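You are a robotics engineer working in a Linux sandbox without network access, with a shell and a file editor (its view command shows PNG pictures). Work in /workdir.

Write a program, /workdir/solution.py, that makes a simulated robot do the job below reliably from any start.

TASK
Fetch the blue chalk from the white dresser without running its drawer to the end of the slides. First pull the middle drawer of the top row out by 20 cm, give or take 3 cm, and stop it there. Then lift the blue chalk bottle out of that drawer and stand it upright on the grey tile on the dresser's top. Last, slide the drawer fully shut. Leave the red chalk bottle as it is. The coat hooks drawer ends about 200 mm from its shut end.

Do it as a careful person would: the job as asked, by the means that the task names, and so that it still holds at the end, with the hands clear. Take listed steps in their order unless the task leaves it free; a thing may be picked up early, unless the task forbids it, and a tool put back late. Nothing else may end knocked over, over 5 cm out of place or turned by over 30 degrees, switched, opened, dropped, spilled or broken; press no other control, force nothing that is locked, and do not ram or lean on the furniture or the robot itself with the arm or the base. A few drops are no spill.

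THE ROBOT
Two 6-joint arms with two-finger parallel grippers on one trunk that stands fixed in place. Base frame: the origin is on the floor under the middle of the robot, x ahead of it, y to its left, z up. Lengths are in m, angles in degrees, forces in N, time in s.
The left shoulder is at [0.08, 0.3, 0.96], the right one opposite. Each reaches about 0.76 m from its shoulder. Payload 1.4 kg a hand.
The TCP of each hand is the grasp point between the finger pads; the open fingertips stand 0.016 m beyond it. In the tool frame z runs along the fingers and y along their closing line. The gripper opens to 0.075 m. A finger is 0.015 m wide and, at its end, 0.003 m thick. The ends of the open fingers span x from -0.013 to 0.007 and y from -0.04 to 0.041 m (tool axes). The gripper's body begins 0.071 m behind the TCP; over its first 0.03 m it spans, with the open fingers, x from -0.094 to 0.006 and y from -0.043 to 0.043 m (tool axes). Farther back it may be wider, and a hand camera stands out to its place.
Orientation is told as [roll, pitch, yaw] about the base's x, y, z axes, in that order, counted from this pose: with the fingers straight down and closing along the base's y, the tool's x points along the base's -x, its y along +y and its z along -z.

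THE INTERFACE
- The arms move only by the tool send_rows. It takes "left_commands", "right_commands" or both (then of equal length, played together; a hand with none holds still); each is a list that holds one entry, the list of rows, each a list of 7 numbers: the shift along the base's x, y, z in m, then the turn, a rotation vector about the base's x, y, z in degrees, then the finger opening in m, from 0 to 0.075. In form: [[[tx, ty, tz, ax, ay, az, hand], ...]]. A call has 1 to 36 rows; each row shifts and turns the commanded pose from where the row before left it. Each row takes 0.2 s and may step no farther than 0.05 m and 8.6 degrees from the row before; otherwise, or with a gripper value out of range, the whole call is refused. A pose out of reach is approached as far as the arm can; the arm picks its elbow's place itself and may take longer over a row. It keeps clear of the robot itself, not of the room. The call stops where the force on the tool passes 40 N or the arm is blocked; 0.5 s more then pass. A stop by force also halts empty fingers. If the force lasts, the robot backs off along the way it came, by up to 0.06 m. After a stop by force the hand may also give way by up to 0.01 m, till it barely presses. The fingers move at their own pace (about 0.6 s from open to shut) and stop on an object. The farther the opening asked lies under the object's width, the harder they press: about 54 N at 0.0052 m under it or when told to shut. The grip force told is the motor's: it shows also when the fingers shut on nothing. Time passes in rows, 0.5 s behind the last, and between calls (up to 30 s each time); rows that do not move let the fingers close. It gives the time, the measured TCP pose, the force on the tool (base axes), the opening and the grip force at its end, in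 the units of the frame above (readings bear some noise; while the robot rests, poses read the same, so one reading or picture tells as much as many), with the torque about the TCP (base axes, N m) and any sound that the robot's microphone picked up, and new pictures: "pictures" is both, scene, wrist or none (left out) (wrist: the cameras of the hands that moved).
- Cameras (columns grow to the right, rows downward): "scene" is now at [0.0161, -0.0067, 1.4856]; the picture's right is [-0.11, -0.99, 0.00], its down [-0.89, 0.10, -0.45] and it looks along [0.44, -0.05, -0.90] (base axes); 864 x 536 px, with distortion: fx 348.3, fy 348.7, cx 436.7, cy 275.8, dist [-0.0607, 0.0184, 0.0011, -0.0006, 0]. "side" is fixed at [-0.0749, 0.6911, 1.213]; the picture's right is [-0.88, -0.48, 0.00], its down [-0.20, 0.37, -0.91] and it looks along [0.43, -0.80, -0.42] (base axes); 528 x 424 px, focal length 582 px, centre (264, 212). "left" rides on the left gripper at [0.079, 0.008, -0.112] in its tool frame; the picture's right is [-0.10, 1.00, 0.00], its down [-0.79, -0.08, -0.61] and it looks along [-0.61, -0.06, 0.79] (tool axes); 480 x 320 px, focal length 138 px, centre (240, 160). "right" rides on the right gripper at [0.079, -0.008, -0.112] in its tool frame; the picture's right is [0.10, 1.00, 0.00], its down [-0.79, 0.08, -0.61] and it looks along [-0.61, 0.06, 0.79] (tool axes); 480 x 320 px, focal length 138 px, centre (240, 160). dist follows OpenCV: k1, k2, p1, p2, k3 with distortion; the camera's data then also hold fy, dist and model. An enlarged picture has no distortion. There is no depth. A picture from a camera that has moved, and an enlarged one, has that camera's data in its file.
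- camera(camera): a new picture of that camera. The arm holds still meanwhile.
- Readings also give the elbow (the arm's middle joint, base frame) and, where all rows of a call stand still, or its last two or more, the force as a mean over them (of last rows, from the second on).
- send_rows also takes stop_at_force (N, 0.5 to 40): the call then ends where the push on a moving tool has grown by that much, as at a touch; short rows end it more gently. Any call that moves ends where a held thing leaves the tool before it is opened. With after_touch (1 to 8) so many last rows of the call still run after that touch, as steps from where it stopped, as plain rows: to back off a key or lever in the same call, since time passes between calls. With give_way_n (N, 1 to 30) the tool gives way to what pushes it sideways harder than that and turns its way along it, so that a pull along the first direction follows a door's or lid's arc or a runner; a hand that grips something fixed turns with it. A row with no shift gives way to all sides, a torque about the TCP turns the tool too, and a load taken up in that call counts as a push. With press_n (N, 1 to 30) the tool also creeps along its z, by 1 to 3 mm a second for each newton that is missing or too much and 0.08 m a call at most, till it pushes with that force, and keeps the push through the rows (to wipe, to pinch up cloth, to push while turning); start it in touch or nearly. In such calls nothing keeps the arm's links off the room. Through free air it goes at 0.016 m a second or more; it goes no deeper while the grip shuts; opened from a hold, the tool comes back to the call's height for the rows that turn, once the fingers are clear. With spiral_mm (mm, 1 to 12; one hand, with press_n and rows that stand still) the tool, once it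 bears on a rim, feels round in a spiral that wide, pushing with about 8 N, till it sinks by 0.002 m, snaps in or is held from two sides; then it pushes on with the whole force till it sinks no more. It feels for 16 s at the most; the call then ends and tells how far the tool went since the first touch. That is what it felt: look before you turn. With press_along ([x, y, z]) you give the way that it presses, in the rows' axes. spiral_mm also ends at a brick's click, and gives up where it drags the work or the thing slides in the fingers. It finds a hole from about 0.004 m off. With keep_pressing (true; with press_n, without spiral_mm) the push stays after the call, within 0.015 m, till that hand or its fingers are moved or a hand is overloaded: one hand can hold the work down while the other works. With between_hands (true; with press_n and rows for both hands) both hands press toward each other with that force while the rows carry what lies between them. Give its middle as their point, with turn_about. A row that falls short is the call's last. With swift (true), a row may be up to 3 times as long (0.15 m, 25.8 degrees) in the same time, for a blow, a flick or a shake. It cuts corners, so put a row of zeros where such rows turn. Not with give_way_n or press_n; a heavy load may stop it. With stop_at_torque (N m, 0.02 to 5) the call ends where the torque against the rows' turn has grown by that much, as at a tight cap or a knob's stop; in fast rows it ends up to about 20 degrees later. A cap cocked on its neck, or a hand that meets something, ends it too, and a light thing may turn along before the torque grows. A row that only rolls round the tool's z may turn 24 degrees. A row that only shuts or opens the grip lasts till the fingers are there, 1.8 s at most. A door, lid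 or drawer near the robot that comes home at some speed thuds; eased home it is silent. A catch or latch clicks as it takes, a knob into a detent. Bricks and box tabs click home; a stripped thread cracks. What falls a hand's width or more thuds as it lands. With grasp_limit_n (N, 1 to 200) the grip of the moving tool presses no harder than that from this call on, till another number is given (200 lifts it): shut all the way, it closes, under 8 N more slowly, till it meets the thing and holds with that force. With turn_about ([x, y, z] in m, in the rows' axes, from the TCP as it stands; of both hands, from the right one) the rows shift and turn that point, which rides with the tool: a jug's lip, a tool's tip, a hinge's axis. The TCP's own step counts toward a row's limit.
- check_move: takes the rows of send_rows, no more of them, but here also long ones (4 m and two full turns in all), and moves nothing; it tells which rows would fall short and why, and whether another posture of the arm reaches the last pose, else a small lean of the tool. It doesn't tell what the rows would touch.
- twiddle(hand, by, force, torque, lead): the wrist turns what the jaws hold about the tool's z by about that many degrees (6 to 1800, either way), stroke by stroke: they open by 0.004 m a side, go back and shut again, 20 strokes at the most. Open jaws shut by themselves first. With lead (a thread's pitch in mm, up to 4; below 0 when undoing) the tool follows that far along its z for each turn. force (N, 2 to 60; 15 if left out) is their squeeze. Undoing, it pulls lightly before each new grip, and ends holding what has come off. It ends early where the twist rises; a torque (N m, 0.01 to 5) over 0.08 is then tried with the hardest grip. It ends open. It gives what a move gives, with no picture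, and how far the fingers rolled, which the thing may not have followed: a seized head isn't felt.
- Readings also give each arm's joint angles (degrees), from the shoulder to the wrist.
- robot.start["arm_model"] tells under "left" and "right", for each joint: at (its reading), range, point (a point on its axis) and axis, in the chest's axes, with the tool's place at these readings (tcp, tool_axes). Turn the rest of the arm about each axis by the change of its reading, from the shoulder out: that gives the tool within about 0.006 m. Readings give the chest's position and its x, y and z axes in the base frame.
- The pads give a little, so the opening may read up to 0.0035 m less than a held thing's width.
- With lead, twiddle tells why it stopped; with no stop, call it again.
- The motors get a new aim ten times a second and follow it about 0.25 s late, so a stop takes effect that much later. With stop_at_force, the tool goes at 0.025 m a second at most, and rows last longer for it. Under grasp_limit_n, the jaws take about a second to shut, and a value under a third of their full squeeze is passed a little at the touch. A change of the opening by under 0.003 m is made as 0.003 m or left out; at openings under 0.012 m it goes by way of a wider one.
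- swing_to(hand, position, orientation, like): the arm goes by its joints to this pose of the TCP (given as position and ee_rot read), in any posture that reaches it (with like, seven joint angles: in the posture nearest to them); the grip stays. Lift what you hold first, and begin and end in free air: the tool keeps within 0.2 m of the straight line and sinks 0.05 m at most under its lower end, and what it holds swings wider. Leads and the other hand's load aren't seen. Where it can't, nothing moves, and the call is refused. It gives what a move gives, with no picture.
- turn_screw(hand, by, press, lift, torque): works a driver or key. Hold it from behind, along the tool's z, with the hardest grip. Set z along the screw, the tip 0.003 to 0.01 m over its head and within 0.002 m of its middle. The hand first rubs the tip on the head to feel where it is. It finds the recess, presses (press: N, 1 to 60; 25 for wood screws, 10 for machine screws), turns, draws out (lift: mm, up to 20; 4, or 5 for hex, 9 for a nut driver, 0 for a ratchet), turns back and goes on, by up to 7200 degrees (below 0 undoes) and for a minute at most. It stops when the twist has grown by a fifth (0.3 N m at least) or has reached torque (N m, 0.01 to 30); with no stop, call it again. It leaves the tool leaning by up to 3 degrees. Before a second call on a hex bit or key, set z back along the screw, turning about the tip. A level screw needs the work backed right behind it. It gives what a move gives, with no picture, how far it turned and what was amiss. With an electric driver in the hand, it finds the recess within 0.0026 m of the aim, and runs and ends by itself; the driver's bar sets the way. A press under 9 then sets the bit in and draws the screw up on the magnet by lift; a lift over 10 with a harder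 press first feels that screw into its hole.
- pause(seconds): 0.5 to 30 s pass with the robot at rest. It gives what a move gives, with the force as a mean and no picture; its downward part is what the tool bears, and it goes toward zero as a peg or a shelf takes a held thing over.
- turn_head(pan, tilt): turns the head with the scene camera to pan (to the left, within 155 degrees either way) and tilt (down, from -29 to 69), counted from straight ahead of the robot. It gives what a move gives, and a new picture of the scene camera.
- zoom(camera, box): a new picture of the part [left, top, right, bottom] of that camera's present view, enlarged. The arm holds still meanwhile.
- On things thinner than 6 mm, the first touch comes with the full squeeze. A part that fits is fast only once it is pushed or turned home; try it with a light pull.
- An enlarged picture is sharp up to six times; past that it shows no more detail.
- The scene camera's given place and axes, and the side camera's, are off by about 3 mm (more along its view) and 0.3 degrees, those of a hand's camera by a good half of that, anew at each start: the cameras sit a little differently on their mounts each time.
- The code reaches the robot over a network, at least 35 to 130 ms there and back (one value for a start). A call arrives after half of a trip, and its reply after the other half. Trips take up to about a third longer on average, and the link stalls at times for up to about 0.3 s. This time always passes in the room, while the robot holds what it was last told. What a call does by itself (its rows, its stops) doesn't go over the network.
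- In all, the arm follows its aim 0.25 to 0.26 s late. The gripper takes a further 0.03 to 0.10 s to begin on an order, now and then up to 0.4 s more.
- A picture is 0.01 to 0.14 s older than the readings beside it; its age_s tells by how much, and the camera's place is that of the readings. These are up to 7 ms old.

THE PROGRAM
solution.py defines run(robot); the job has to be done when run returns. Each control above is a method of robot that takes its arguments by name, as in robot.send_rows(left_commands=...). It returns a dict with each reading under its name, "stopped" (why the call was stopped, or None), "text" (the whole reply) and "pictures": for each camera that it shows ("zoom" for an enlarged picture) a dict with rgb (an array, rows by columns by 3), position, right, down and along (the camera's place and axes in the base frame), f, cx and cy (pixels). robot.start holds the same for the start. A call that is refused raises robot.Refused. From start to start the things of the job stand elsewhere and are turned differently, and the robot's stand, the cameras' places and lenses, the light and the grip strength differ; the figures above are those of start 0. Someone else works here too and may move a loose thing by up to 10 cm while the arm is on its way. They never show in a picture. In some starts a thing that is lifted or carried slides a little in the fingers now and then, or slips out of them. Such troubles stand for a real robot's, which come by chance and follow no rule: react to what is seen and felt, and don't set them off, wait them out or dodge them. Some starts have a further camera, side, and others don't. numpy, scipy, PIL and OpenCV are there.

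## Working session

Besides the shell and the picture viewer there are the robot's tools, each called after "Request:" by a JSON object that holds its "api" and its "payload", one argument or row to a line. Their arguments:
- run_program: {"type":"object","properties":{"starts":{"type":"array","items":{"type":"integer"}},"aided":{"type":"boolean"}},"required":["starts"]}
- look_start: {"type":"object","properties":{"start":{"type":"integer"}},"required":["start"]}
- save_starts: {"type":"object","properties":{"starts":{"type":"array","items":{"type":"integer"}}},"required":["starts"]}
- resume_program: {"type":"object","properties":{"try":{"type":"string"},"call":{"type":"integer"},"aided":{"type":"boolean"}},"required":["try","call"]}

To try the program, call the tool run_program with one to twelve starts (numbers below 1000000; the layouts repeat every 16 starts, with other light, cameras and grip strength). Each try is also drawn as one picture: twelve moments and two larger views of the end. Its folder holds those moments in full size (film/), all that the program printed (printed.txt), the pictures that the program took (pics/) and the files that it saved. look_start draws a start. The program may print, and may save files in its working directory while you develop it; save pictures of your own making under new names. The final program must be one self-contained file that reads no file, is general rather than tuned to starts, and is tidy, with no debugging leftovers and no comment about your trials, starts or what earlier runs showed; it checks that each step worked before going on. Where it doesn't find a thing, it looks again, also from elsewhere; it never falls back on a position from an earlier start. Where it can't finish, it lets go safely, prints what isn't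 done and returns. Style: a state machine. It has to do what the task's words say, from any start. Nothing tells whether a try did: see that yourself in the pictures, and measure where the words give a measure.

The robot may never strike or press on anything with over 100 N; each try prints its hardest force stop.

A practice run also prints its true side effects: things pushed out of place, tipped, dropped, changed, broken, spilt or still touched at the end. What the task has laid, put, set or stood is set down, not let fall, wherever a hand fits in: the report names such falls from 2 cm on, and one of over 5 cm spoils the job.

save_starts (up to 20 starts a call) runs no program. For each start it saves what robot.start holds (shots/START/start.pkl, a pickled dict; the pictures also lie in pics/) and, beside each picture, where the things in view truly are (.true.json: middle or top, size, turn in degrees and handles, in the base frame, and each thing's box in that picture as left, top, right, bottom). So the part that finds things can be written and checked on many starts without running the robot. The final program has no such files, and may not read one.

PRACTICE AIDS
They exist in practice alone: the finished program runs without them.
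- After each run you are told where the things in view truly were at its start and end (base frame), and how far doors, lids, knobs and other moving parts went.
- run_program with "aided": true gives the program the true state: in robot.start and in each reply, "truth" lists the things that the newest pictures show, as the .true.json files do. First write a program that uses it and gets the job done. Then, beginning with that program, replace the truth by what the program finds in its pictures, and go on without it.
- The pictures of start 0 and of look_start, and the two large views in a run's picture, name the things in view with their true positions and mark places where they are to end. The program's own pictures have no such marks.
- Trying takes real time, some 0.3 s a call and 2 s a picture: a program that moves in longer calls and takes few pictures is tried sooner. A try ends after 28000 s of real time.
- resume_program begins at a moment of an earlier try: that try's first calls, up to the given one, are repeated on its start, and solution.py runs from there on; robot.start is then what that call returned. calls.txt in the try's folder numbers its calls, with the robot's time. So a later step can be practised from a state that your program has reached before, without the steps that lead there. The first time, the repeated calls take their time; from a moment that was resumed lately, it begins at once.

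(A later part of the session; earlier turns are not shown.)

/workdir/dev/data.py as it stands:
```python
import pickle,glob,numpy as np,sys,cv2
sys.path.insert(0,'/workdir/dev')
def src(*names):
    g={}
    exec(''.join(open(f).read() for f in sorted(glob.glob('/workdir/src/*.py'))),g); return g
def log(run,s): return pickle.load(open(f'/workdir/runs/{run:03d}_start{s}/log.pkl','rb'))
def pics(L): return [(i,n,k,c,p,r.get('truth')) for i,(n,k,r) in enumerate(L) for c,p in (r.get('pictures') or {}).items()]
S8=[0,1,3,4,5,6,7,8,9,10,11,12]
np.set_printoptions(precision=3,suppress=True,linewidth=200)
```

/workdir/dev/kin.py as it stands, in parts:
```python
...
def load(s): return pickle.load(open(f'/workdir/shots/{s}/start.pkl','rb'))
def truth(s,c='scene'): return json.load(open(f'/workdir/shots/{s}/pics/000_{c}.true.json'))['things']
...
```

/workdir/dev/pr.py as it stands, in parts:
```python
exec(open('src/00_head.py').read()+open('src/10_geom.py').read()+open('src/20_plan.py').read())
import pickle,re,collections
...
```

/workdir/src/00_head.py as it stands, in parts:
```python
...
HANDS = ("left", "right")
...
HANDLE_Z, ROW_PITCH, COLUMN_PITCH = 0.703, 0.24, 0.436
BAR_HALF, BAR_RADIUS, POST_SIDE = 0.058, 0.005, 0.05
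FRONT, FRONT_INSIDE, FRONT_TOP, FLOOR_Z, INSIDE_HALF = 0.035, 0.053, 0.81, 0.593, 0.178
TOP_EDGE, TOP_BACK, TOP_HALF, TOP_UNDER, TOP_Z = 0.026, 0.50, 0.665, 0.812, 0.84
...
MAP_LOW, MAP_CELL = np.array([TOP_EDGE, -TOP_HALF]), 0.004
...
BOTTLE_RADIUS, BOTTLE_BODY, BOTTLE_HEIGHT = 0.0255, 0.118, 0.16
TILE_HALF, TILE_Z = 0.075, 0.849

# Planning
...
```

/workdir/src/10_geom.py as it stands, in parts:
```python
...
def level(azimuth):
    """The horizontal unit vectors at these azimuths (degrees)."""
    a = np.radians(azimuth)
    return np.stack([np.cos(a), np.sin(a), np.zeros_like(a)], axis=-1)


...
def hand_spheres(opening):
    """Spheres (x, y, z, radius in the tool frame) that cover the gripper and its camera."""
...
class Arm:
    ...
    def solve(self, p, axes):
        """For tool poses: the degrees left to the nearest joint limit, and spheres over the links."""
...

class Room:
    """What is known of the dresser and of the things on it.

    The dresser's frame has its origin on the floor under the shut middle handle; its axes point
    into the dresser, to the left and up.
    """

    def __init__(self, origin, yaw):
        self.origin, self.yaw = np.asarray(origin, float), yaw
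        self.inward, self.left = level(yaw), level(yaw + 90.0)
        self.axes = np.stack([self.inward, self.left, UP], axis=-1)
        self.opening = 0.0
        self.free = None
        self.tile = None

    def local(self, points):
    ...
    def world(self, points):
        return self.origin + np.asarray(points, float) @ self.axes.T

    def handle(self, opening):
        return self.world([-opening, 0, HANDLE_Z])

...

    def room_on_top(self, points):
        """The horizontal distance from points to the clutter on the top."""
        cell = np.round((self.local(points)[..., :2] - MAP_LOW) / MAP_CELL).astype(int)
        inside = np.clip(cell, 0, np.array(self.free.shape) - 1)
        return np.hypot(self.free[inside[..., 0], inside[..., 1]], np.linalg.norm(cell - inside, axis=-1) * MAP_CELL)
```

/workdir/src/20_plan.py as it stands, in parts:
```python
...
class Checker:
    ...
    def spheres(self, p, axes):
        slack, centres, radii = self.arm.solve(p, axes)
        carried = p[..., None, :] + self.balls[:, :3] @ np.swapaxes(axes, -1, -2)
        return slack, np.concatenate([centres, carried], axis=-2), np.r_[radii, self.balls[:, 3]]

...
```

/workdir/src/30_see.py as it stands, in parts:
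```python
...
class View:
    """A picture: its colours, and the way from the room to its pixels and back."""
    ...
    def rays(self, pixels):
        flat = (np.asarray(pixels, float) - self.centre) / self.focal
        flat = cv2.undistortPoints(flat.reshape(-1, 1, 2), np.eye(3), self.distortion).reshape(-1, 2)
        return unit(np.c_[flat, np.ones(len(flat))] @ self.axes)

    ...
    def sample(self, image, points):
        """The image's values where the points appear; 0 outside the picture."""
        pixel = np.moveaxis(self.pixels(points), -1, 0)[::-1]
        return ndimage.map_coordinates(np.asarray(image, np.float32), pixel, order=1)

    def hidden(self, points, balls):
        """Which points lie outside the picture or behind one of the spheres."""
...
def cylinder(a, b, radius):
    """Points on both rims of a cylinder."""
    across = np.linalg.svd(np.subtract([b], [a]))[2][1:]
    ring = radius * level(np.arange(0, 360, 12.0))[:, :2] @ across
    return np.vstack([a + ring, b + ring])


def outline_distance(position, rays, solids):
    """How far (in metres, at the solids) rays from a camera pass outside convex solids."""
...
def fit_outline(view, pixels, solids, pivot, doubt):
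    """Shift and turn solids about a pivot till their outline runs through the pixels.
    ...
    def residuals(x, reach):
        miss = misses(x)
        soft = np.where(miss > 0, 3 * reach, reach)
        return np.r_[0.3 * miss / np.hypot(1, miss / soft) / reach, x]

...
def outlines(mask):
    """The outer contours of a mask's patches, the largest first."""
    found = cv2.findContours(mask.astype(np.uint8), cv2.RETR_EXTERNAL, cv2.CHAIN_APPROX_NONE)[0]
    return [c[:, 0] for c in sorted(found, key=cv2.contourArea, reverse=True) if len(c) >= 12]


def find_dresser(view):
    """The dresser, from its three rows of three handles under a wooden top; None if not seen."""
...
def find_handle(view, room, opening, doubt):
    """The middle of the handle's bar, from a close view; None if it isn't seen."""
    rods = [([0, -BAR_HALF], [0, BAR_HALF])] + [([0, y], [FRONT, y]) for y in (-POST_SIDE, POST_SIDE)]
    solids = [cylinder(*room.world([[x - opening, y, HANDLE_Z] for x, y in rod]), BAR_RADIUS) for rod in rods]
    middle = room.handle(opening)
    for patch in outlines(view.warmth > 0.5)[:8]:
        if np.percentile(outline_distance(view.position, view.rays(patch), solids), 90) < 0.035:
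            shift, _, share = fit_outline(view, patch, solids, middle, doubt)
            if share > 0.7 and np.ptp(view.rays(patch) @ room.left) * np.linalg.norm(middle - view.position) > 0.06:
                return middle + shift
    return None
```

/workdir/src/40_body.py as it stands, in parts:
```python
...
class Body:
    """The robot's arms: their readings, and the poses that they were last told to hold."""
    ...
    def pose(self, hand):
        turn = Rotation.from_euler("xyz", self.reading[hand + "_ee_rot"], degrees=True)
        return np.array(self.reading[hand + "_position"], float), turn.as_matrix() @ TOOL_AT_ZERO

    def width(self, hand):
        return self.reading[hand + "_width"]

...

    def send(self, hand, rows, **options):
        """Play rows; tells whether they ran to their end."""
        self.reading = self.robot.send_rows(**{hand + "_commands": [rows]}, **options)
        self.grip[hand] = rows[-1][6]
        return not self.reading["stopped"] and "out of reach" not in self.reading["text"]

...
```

View /workdir/dev/a.png

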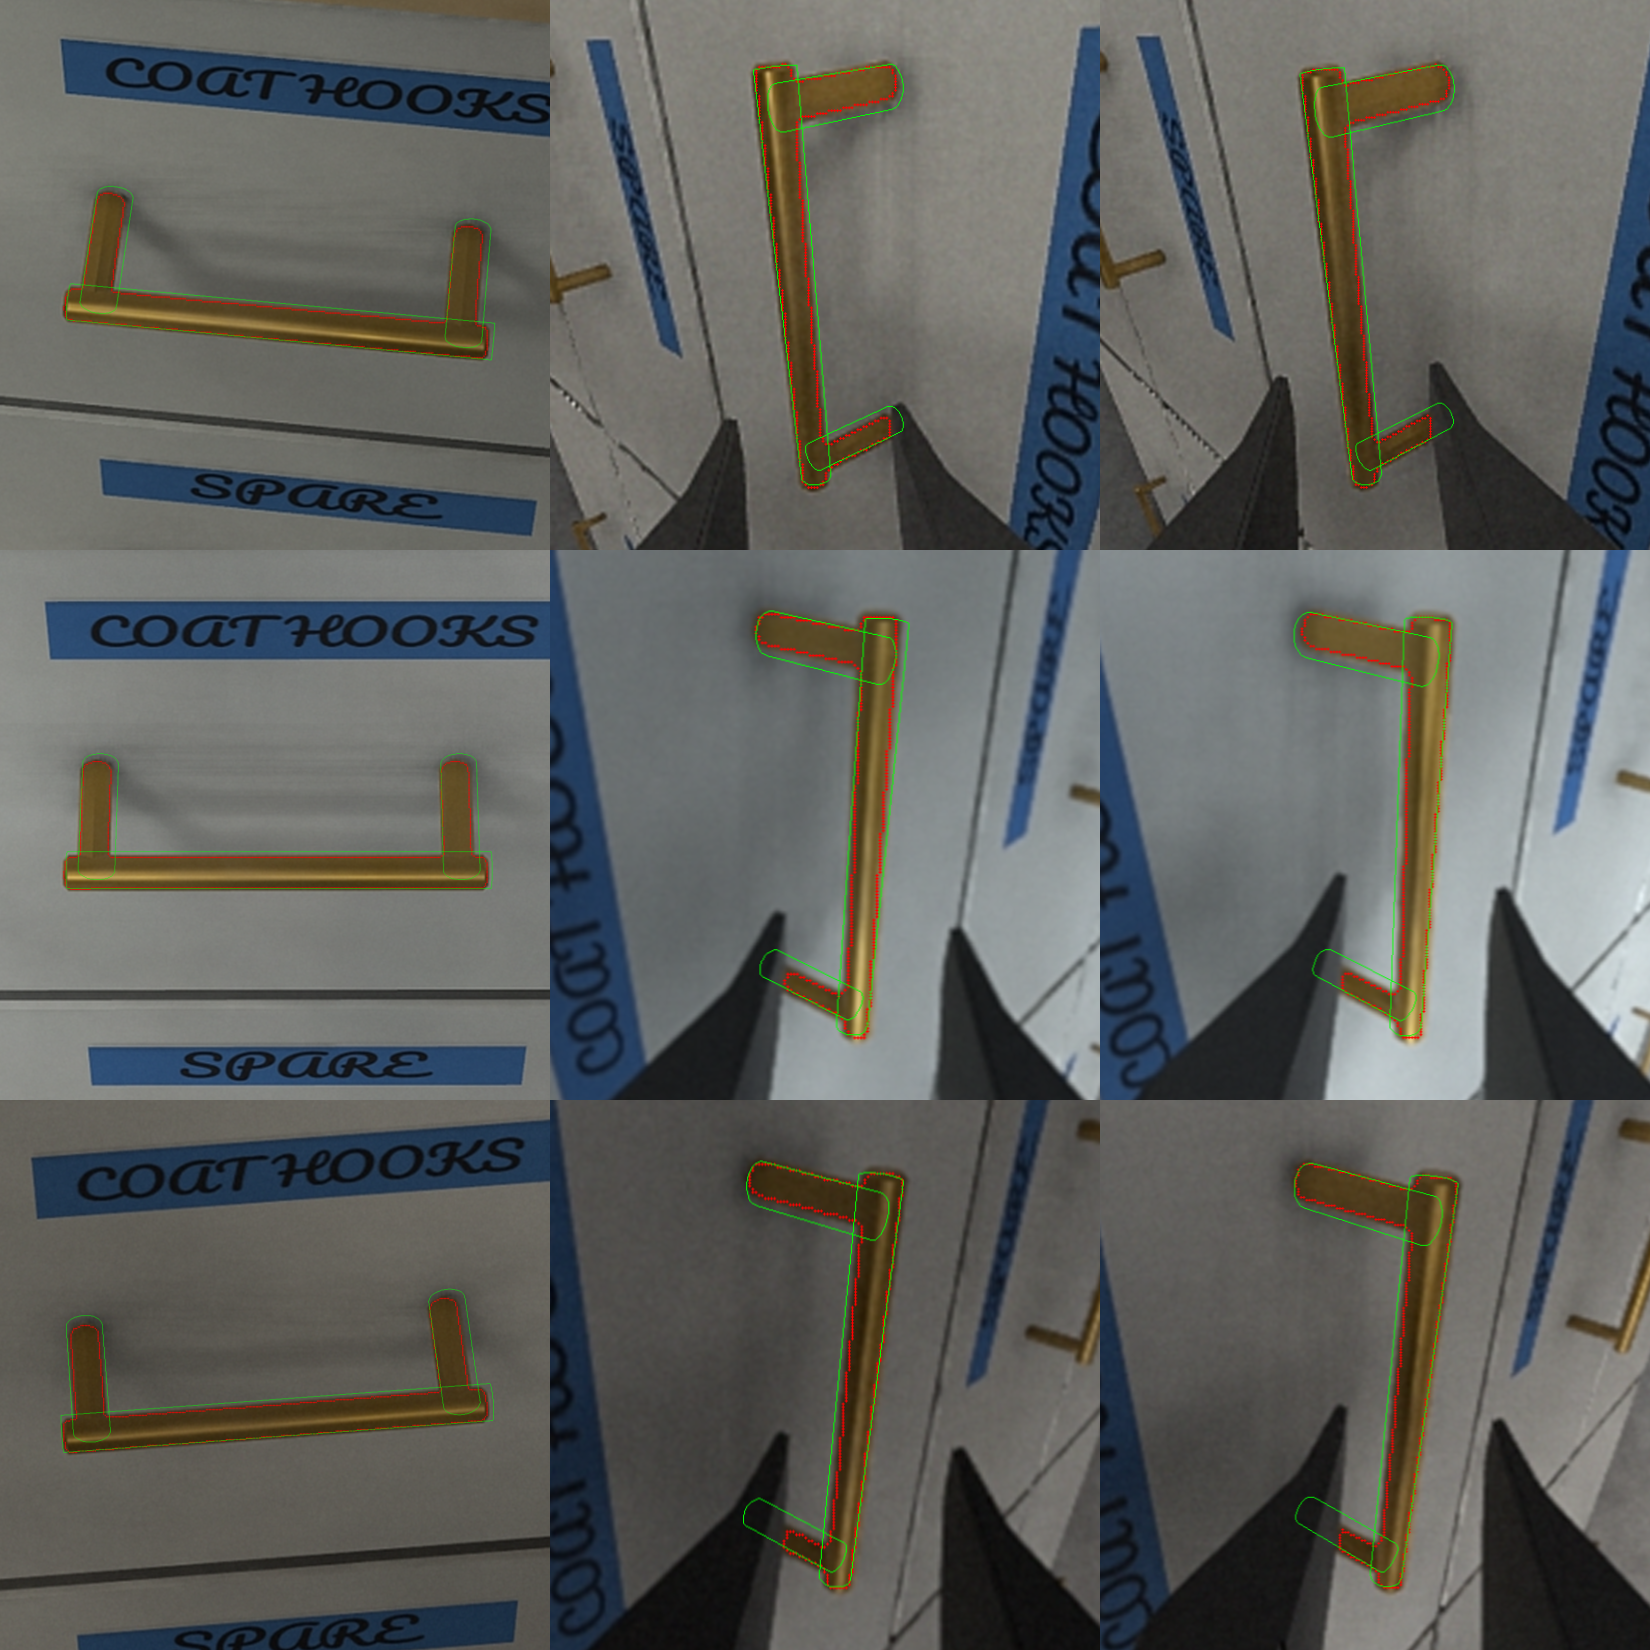

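```bash
cd /workdir/dev && cat > p3.py <<'E'
from data import *; import kin,time
g=src(); globals().update(g)
def tr(T):
    d=[t for t in T if t['name']=='coat hooks drawer'][0]; n=-np.array(d['axis']); return np.array(d['handles'][0]),np.degrees(np.arctan2(n[1],n[0])),d['now']
def mk(room,d):
    bh,br,ps,pr,fr=d
    return [cylinder(*room.world([[0,-bh,HANDLE_Z],[0,bh,HANDLE_Z]]),br)]+[cylinder(*room.world([[0,y,HANDLE_Z],[fr,y,HANDLE_Z]]),pr) for y in(-ps,ps)]
for cam in ('scene','wrist'):
  out=[]
  for s in S8:
    P=pics(log(8,s))[-8:]; H,y,_=tr(P[0][5]); room=Room(H*[1,1,0],y)
    for x in (P[1:2] if cam=='scene' else P[2:4]):
        v=View(x[4]); d0=np.array([.058,.0045,.05,.004,.033]); solids=mk(room,d0)
        pa=min(outlines(v.warmth>.42)[:8],key=lambda p:np.median(outline_distance(v.position,v.rays(p),solids)))
        db=np.array([.02]*3+[.08]*3 if cam!='scene' else [.03,.03]+[1e-4]*4)
        sh,R,share=fit_outline(v,pa,solids,H,db); rays=v.rays(pa[::2])
        def f(z):
            d=d0+z[6:]*[.001 if cam=='scene' else 1e-5,.001,.002,.001,.002]; R=Rotation.from_rotvec(z[3:6]*db[3:]).as_matrix()
            return np.r_[outline_distance(v.position,rays,[H+z[:3]*db[:3]+(q-H)@R.T for q in mk(room,d)])/.0005,z*.5]
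        z=least_squares(f,np.r_[sh/db[:3],Rotation.from_matrix(R).as_rotvec()/db[3:],np.zeros(5)],loss='cauchy').x
        d=d0+z[6:]*[.001 if cam=='scene' else 1e-5,.001,.002,.001,.002]; out.append(d*1000)
        if cam=='wrist':print(s,z[:3]*db[:3]*1000,np.degrees(z[3:6]*db[3:]),d*1000,round(share,2))
  print(cam,np.median(out,0),np.std(out,0))
E
python3 p3.py
```

```text
scene [57.555  4.379 49.925  3.955 33.962] [0.335 0.066 0.274 0.064 0.219]
0 [ 1.613 10.598 -2.931] [ 3.778 -0.331  1.804] [58.     3.929 50.771  3.603 31.644] 0.99
0 [ 3.753 11.054 -3.652] [2.713 0.145 1.577] [58.     4.057 50.832  3.76  32.452] 0.99
1 [ -3.06  -11.242  15.652] [ 0.107 -7.935  4.875] [58.     3.817 51.336  3.48  30.812] 0.97
1 [-1.776 -8.838 13.406] [-1.168 -5.629  4.331] [58.     3.933 51.219  3.636 31.992] 0.97
3 [ -7.31  -16.216   9.48 ] [ 1.038 -5.459  0.628] [58.     3.641 51.39   3.283 31.425] 0.92
3 [ -6.37  -13.601   8.659] [ 0.206 -4.306  0.339] [58.     3.779 51.382  3.508 32.296] 0.93
4 [ -1.33  -11.326   3.773] [-0.474 -5.188  1.901] [58.     3.935 51.373  3.506 31.87 ] 0.98
4 [-0.695 -7.652  4.669] [ 0.136 -3.556  2.333] [58.     3.964 51.331  3.592 31.889] 0.95
5 [2.105 4.35  0.605] [-3.993 -1.886  0.157] [58.     3.684 51.311  3.302 31.383] 0.93
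5 [3.11  2.052 2.219] [-4.759 -3.157 -0.51 ] [58.     3.782 51.3    3.316 29.996] 0.93
6 [-4.725  3.796  3.463] [-1.228 -4.239 -4.319] [58.     3.933 51.188  3.502 31.623] 0.98
6 [-4.014  1.735  3.36 ] [-1.406 -5.541 -4.608] [58.     4.036 51.29   3.586 30.762] 0.98
7 [-3.437  5.604  8.73 ] [-2.347 -4.889 -2.144] [58.     3.848 51.405  3.423 31.868] 0.97
7 [-2.792  2.818  8.159] [-1.876 -5.101 -2.153] [58.     3.919 51.356  3.531 31.771] 0.96
8 [-2.971  6.91   0.155] [-2.629 -1.961  0.061] [58.     3.958 51.191  3.489 31.684] 0.98
8 [-0.665  4.64   0.519] [-2.502 -1.328 -0.136] [58.     4.02  51.259  3.563 31.583] 0.97
9 [ 1.478  2.947 -3.104] [-1.93  -2.346  0.923] [58.     4.041 51.052  3.527 32.683] 0.98
9 [ 2.695  0.057 -1.719] [-2.3   -1.295  0.419] [58.     4.092 51.055  3.589 32.731] 0.98
10 [-2.635 -1.359 -0.843] [ 2.751 -0.328  1.308] [58.     3.986 51.121  3.639 32.139] 0.98
10 [-2.791  1.222 -0.544] [ 2.498 -0.316  1.56 ] [58.     4.065 51.006  3.726 32.36 ] 0.98
11 [ 0.182 -1.921 -1.46 ] [-4.031 -1.104 -0.917] [58.     3.857 51.258  3.503 31.981] 0.97
11 [ 0.062 -3.959  2.049] [-5.68  -1.621 -2.168] [58.     3.841 51.311  3.435 30.738] 0.97
12 [-0.967 -3.115  2.415] [ 3.569 -6.464  3.476] [58.     3.553 51.22   3.254 29.867] 0.94
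12 [ 1.267 -0.677  1.097] [ 2.418 -4.672  3.065] [58.     3.744 51.316  3.443 30.727] 0.96
wrist [58.     3.931 51.274  3.507 31.727] [0.    0.139 0.166 0.127 0.752]
```

```bash
cd /workdir && python3 - <<'E'
import re
p='src/00_head.py'; s=open(p).read()
s=s.replace("BAR_HALF, BAR_RADIUS, POST_SIDE = 0.058, 0.005, 0.05","BAR_HALF, BAR_RADIUS, POST_SIDE, POST_RADIUS = 0.0575, 0.0045, 0.05, 0.004")
s=s.replace("FRONT, FRONT_INSIDE, FRONT_TOP, FLOOR_Z, INSIDE_HALF = 0.035,","FRONT, FRONT_INSIDE, FRONT_TOP, FLOOR_Z, INSIDE_HALF = 0.034,")
open(p,'w').write(s)
p='src/30_see.py'; s=open(p).read()
s=s.replace('''    """The outer contours of a mask's patches, the largest first."""
    found = cv2.findContours(mask.astype(np.uint8), cv2.RETR_EXTERNAL, cv2.CHAIN_APPROX_NONE)[0]
    return [c[:, 0] for c in sorted(found, key=cv2.contourArea, reverse=True) if len(c) >= 12]''','''    """The rings of pixels round a mask's patches, the largest first."""
    found = cv2.findContours(ndimage.binary_dilation(mask).astype(np.uint8), cv2.RETR_EXTERNAL, cv2.CHAIN_APPROX_NONE)[0]
    return [c[:, 0] for c in sorted(found, key=cv2.contourArea, reverse=True) if len(c) >= 16]''')
s=s.replace('''    rods = [([0, -BAR_HALF], [0, BAR_HALF])] + [([0, y], [FRONT, y]) for y in (-POST_SIDE, POST_SIDE)]
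    solids = [cylinder(*room.world([[x - opening, y, HANDLE_Z] for x, y in rod]), BAR_RADIUS) for rod in rods]
    middle = room.handle(opening)
''','''    middle = room.handle(opening)
    posts = [middle + room.left * side for side in (-POST_SIDE, POST_SIDE)]
    solids = [cylinder(post, post + room.inward * FRONT, POST_RADIUS) for post in posts]
    solids.append(cylinder(middle - room.left * BAR_HALF, middle + room.left * BAR_HALF, BAR_RADIUS))
''')
s=s.replace("np.r_[0.3 * miss / np.hypot(1, miss / soft) / reach, x]","np.r_[miss / np.hypot(1, miss / soft) / reach, x]")
open(p,'w').write(s)
E
cd dev; python3 p1.py
```

```text
0 [6.155 5.058 0.   ] 0.0 [3.129 3.205 0.001] rough -0.003 0.201 [0.202 0.   ] 0.2022 0.08
      (array([11.278, -0.317,  3.165]), array([12.205, -1.419, 57.32 ])) 0.06
      (array([11.882,  1.055,  3.888]), array([10.382, -0.402, 33.044])) 0.07
      (array([11.167,  2.441,  3.075]), array([11.787,  2.079,  6.091])) 0.09
1 [-0.633 -4.003  0.   ] -0.2 [-2.572 -4.265 -0.   ] rough -0.0 0.198 [ 0.198 -0.   ] 0.1984 0.06
      (array([-11.319,   6.316, -12.69 ]), array([-11.632,   6.921,  42.721])) 0.06
      (array([ -8.352,   6.203, -11.985]), array([-5.301,  2.946, 16.839])) 0.06
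      (array([ -7.495,   4.155, -14.262]), array([ -3.977,   2.878, -13.188])) 0.07
3 [3.649 3.59  0.   ] 0.3 [2.515 3.074 0.015] rough -0.0 0.195 [0.196 0.   ] 0.1938 0.07
      (array([-16.465,  -0.73 ,  -9.08 ]), array([-16.744,   0.509,  45.731])) 0.07
      (array([-13.486,  -0.343,  -8.602]), array([-12.809,  -1.36 ,  21.638])) 0.07
      (array([-11.292,  -1.234, -11.908]), array([-10.482,   0.912,  -9.373])) 0.06
4 [1.552 4.77  0.   ] 0.0 [-0.11   1.542  0.004] rough -0.003 0.201 [0.201 0.001] 0.2006 0.07
      (array([-10.206,   1.092,  -4.741]), array([-9.606,  0.519, 49.175])) 0.06
      (array([-6.926,  2.058, -4.24 ]), array([-5.386, -0.641, 26.545])) 0.06
      (array([-5.492,  1.659, -6.985]), array([-4.783,  1.86 , -4.937])) 0.06
5 [ 3.008 12.603  0.   ] 0.2 [0.25  8.885 0.   ] rough -0.003 0.201 [0.201 0.001] 0.2004 0.07
      (array([-3.94 , -2.088,  3.667]), array([-3.24 , -2.605, 59.94 ])) 0.06
      (array([-2.244, -3.774,  4.055]), array([-2.612, -2.545, 33.626])) 0.07
      (array([-1.798, -4.411,  2.402]), array([-0.053, -2.089,  6.178])) 0.06
6 [-4.649  3.382  0.   ] 0.4 [-6.364  2.515 -0.001] rough -0.0 0.195 [0.196 0.   ] 0.1959 0.06
      (array([-2.989,  1.865, -5.937]), array([-2.335,  1.488, 48.885])) 0.05
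      (array([-1.139,  1.365, -5.35 ]), array([-0.325,  2.1  , 24.375])) 0.06
      None 0.12
7 [ 1.096 -3.782  0.   ] 0.2 [-1.806 -4.283 -0.011] rough -0.003 0.198 [ 0.198 -0.   ] 0.2004 0.08
      (array([-4.982, -2.122, -8.097]), array([-5.575, -1.26 , 47.702])) 0.06
      (array([-2.213, -2.36 , -7.788]), array([-1.181, -1.136, 21.585])) 0.06
      (array([ -0.357,  -0.801, -16.008]), array([  0.993,   1.557, -13.651])) 0.07
8 [-3.108 -6.611  0.   ] -0.2 [-5.078 -7.46  -0.009] rough -0.003 0.195 [ 0.196 -0.   ] 0.1982 0.07
      (array([-6.087,  2.336, -2.168]), array([-5.24 ,  1.955, 53.209])) 0.06
      (array([-3.833,  0.179, -1.193]), array([-4.29 ,  1.41 , 28.188])) 0.06
      (array([-2.777, -0.773, -2.69 ]), array([-0.966,  0.326, -0.418])) 0.06
9 [10.142  5.379  0.   ] -0.2 [ 6.725  3.327 -0.001] rough -0.003 0.198 [0.199 0.001] 0.1989 0.07
      (array([-1.745,  0.446,  0.725]), array([-0.366,  0.534, 55.596])) 0.05
      (array([ 0.965, -1.363,  1.629]), array([ 1.491, -0.691, 30.353])) 0.05
      (array([ 3.224, -2.063, -7.083]), array([ 4.89 ,  0.302, -5.303])) 0.06
10 [8.255 1.507 0.   ] 0.2 [5.936 1.036 0.008] rough -0.003 0.198 [ 0.2 -0. ] 0.199 0.07
      (array([ 2.022, -2.695, -2.207]), array([ 3.181, -4.145, 52.747])) 0.06
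      (array([ 3.824, -1.119, -1.525]), array([ 2.828, -0.641, 26.682])) 0.07
      (array([ 4.039, -0.5  , -3.52 ]), array([ 2.616,  0.008, -2.547])) 0.07
11 [ 0.474 -8.103  0.   ] -0.2 [-1.426 -8.353  0.011] rough -0.0 0.204 [ 0.204 -0.001] 0.2021 0.07
      (array([2.904, 0.612, 1.212]), array([ 4.885, -1.497, 55.291])) 0.05
      (array([ 4.251, -1.05 ,  2.027]), array([ 5.473,  2.306, 32.359])) 0.05
      (array([ 3.366, -1.219,  0.136]), array([5.347, 1.048, 3.929])) 0.08
12 [3.095 5.894 0.   ] -0.2 [0.551 2.581 0.003] rough -0.003 0.201 [0.201 0.001] 0.2002 0.08
      (array([-3.368,  0.309,  2.54 ]), array([-2.08 ,  0.979, 57.515])) 0.07
      (array([-0.598,  1.405,  3.162]), array([ 0.917, -1.993, 34.429])) 0.08
      (array([-0.161,  1.527,  0.803]), array([2.461, 1.615, 4.086])) 0.06
```

```bash
cd /workdir && cat >> src/30_see.py <<'E'


def survey_top(view, room, covers):
    """Map what stands on the top; returns the tile, or None. Spheres in covers may hide parts."""
    shape = np.round((-2 * MAP_LOW * [0, 1] + [TOP_BACK - TOP_EDGE, 0]) / MAP_CELL).astype(int) + 1
    cells = MAP_LOW + MAP_CELL * np.moveaxis(np.indices(shape), 0, -1)
    points = room.world(np.dstack([cells, np.full(shape, TILE_Z)]))
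    shown = ~view.hidden(points, covers)
    wood = shown & (view.sample(view.wood(), points) > 0.5)
    light = view.sample(view.light, points)
    wood_light = ndimage.gaussian_filter(light * wood, 20) / np.maximum(ndimage.gaussian_filter(1.0 * wood, 20), 1e-6)
    grey = shown & (np.abs(view.sample(view.warmth, points)) < 0.2) & (light > 0.3 * wood_light) & (light < TILE_SHADE * wood_light)
    tile = match_tile(grey, shown & ~grey, wood, points, room)

    standing = shown & ~wood
    if tile is not None:
        standing &= tile.margin(points) < -0.012
    standing[:5], standing[-8:], standing[:, :5], standing[:, -5:] = False, False, False, False
    room.note_clutter(ndimage.binary_opening(standing, np.ones((5, 5))), shown)
    return tile


def match_tile(grey, other, wood, points, room):
    """The square of the tile's size that is most grey inside, with most wood around it."""
    reach = int((TILE_HALF + 0.012) * np.sqrt(2) / MAP_CELL) + 1
    offsets = MAP_CELL * np.dstack([*np.indices((2 * reach + 1,) * 2) - reach, np.zeros((2 * reach + 1,) * 2)])

    def total(mask, stencil):
        return cv2.filter2D(np.float32(mask), -1, np.float32(stencil), borderType=cv2.BORDER_CONSTANT)

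    best, best_rating = None, 0.3
    for yaw in np.arange(0, 90, 3.0):
        margin = Tile(np.zeros(3), yaw).margin(offsets)
        inside, around = margin > 0, (margin <= 0) & (margin > -0.012)
        rating = (total(1.0 * grey - 2.0 * other, inside) + total(1.0 * wood - 2.0 * grey, around)) / (margin > -0.012).sum()
        cell = np.unravel_index(np.argmax(rating), rating.shape)
        if rating[cell] > best_rating:
            best, best_rating = Tile(points[cell], room.yaw + yaw), rating[cell]
    return best
E
python3 - <<'E'
p='/workdir/src/10_geom.py'; s=open(p).read()
s=s.replace('''class Room:
''','''class Tile:
    """The grey tile, by the middle of its upper face and its turn."""

    def __init__(self, middle, yaw):
        self.middle, self.sides = middle, level([yaw, yaw + 90.0])

    def margin(self, points):
        """How far points lie inside the tile's edge, seen from above."""
        return TILE_HALF - np.abs((points - self.middle) @ self.sides.T).max(axis=-1)


class Room:
''')
s=s.replace('''        self.free = None
        self.tile = None
''','''        self.clutter = self.free = self.tile = None
''')
s=s.replace('''    def room_on_top(self''','''    def note_clutter(self, standing, shown):
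        """Take over a map of what stands on the top; parts that were never seen count as taken."""
        self.clutter = np.where(shown, standing, True if self.clutter is None else self.clutter)
        self.free = MAP_CELL * ndimage.distance_transform_edt(~self.clutter)

    def room_on_top(self''')
open(p,'w').write(s)
p='/workdir/src/00_head.py'; s=open(p).read()
s=s.replace("TILE_HALF, TILE_Z = 0.075, 0.849","TILE_HALF, TILE_Z = 0.075, 0.849\nTILE_SHADE = 0.9  # the tile is darker than this share of the wood's brightness")
open(p,'w').write(s)
p='/workdir/src/40_body.py'; s=open(p).read()
s=s.replace('''    def send(self''','''    def spheres(self, hand):
        """Spheres (x, y, z, radius) over one arm as it stands, from its base to its fingertips."""
        arm, (p, axes) = self.arms[hand], self.pose(hand)
        _, centres, radii = arm.solve(p, axes)
        balls = hand_spheres(self.width(hand))
        upper_arm = np.linspace(centres[-1], arm.base, 6)
        return np.vstack([np.c_[centres, radii], np.c_[upper_arm, np.full(6, 0.06)], np.c_[p + balls[:, :3] @ axes.T, balls[:, 3]]])

    def send(self''')
open(p,'w').write(s)
E
cd dev; cat > p4.py <<'E'
from data import *; import kin,time
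g=src(); globals().update(g)
ims=[]
class R: pass
for s in S8+[100+i for i in (2,10,13,14,15,5)]:
    if s<100: L=log(8,s); st=L[0][2]; rd=L[5][2]; T=rd['truth']
    else: st=rd=kin.load(s-100); T=kin.truth(s-100)
    r=R(); r.start=st; b=Body(r); b.reading=rd
    v=View(rd['pictures']['scene']); room=find_dresser(v); t=time.time()
    cov=np.vstack([b.spheres(h) for h in HANDS])+[0,0,0,.02]
    tile=survey_top(v,room,cov); t=time.time()-t
    tt=[t for t in T if t['name']=='floor tile'][0]
    print(s,None if tile is None else ((tile.middle-tt['centre'])*1000,round((np.degrees(np.arctan2(*tile.sides[0][1::-1]))-tt['yaw']+45)%90-45)),round(t,2))
    shape=room.clutter.shape; cells = MAP_LOW + MAP_CELL * np.moveaxis(np.indices(shape), 0, -1); pts=room.world(np.dstack([cells, np.full(shape, TILE_Z)]))
    im=np.dstack([v.sample(rd['pictures']['scene']['rgb'][...,i],pts) for i in(2,1,0)])*1.4
    im[room.clutter&~ndimage.binary_erosion(room.clutter)]=(0,0,255)
    im[v.hidden(pts,cov)]+=(60,0,0)
    if tile: im[np.abs(tile.margin(pts))<.002]=(0,255,0)
    ims.append(cv2.resize(np.clip(im[::-1,::-1],0,255).astype(np.uint8),None,fx=1.7,fy=1.7))
cv2.imwrite('a.png',np.vstack([np.hstack(ims[i:i+3]) for i in range(0,len(ims),3)]))
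E
python3 p4.py
```

```text
0 (array([-0.845,  5.058,  5.   ]), 1) 0.25
1 (array([-5.835, -2.437,  5.   ]), 0) 0.25
3 (array([2.943, 7.277, 5.   ]), 0) 0.25
4 (array([-1.448,  2.77 ,  5.   ]), 1) 0.25
5 (array([-1.666, 10.122,  5.   ]), -1) 0.25
6 (array([-13.247,   6.501,   5.   ]), -1) 0.25
7 (array([-6.121, -5.483,  5.   ]), 0) 0.25
8 (array([-10.985,  -8.899,   5.   ]), 2) 0.25
9 (array([2.206, 3.52 , 5.   ]), 1) 0.25
10 (array([6.579, 0.857, 5.   ]), 1) 0.25
11 (array([-0.048, -7.36 ,  5.   ]), 0) 0.24
12 (array([0.542, 4.658, 5.   ]), 1) 0.25
102 (array([-2.621, -2.407,  5.   ]), 0) 0.25
110 (array([4.143, 0.97 , 5.   ]), 1) 0.26
113 (array([1.06 , 1.723, 5.   ]), 1) 0.25
114 (array([-0.716, -2.435,  5.   ]), -2) 0.25
115 (array([7.831, 0.051, 5.   ]), -1) 0.26
105 (array([-3.688,  9.137,  5.   ]), -1) 0.24
```

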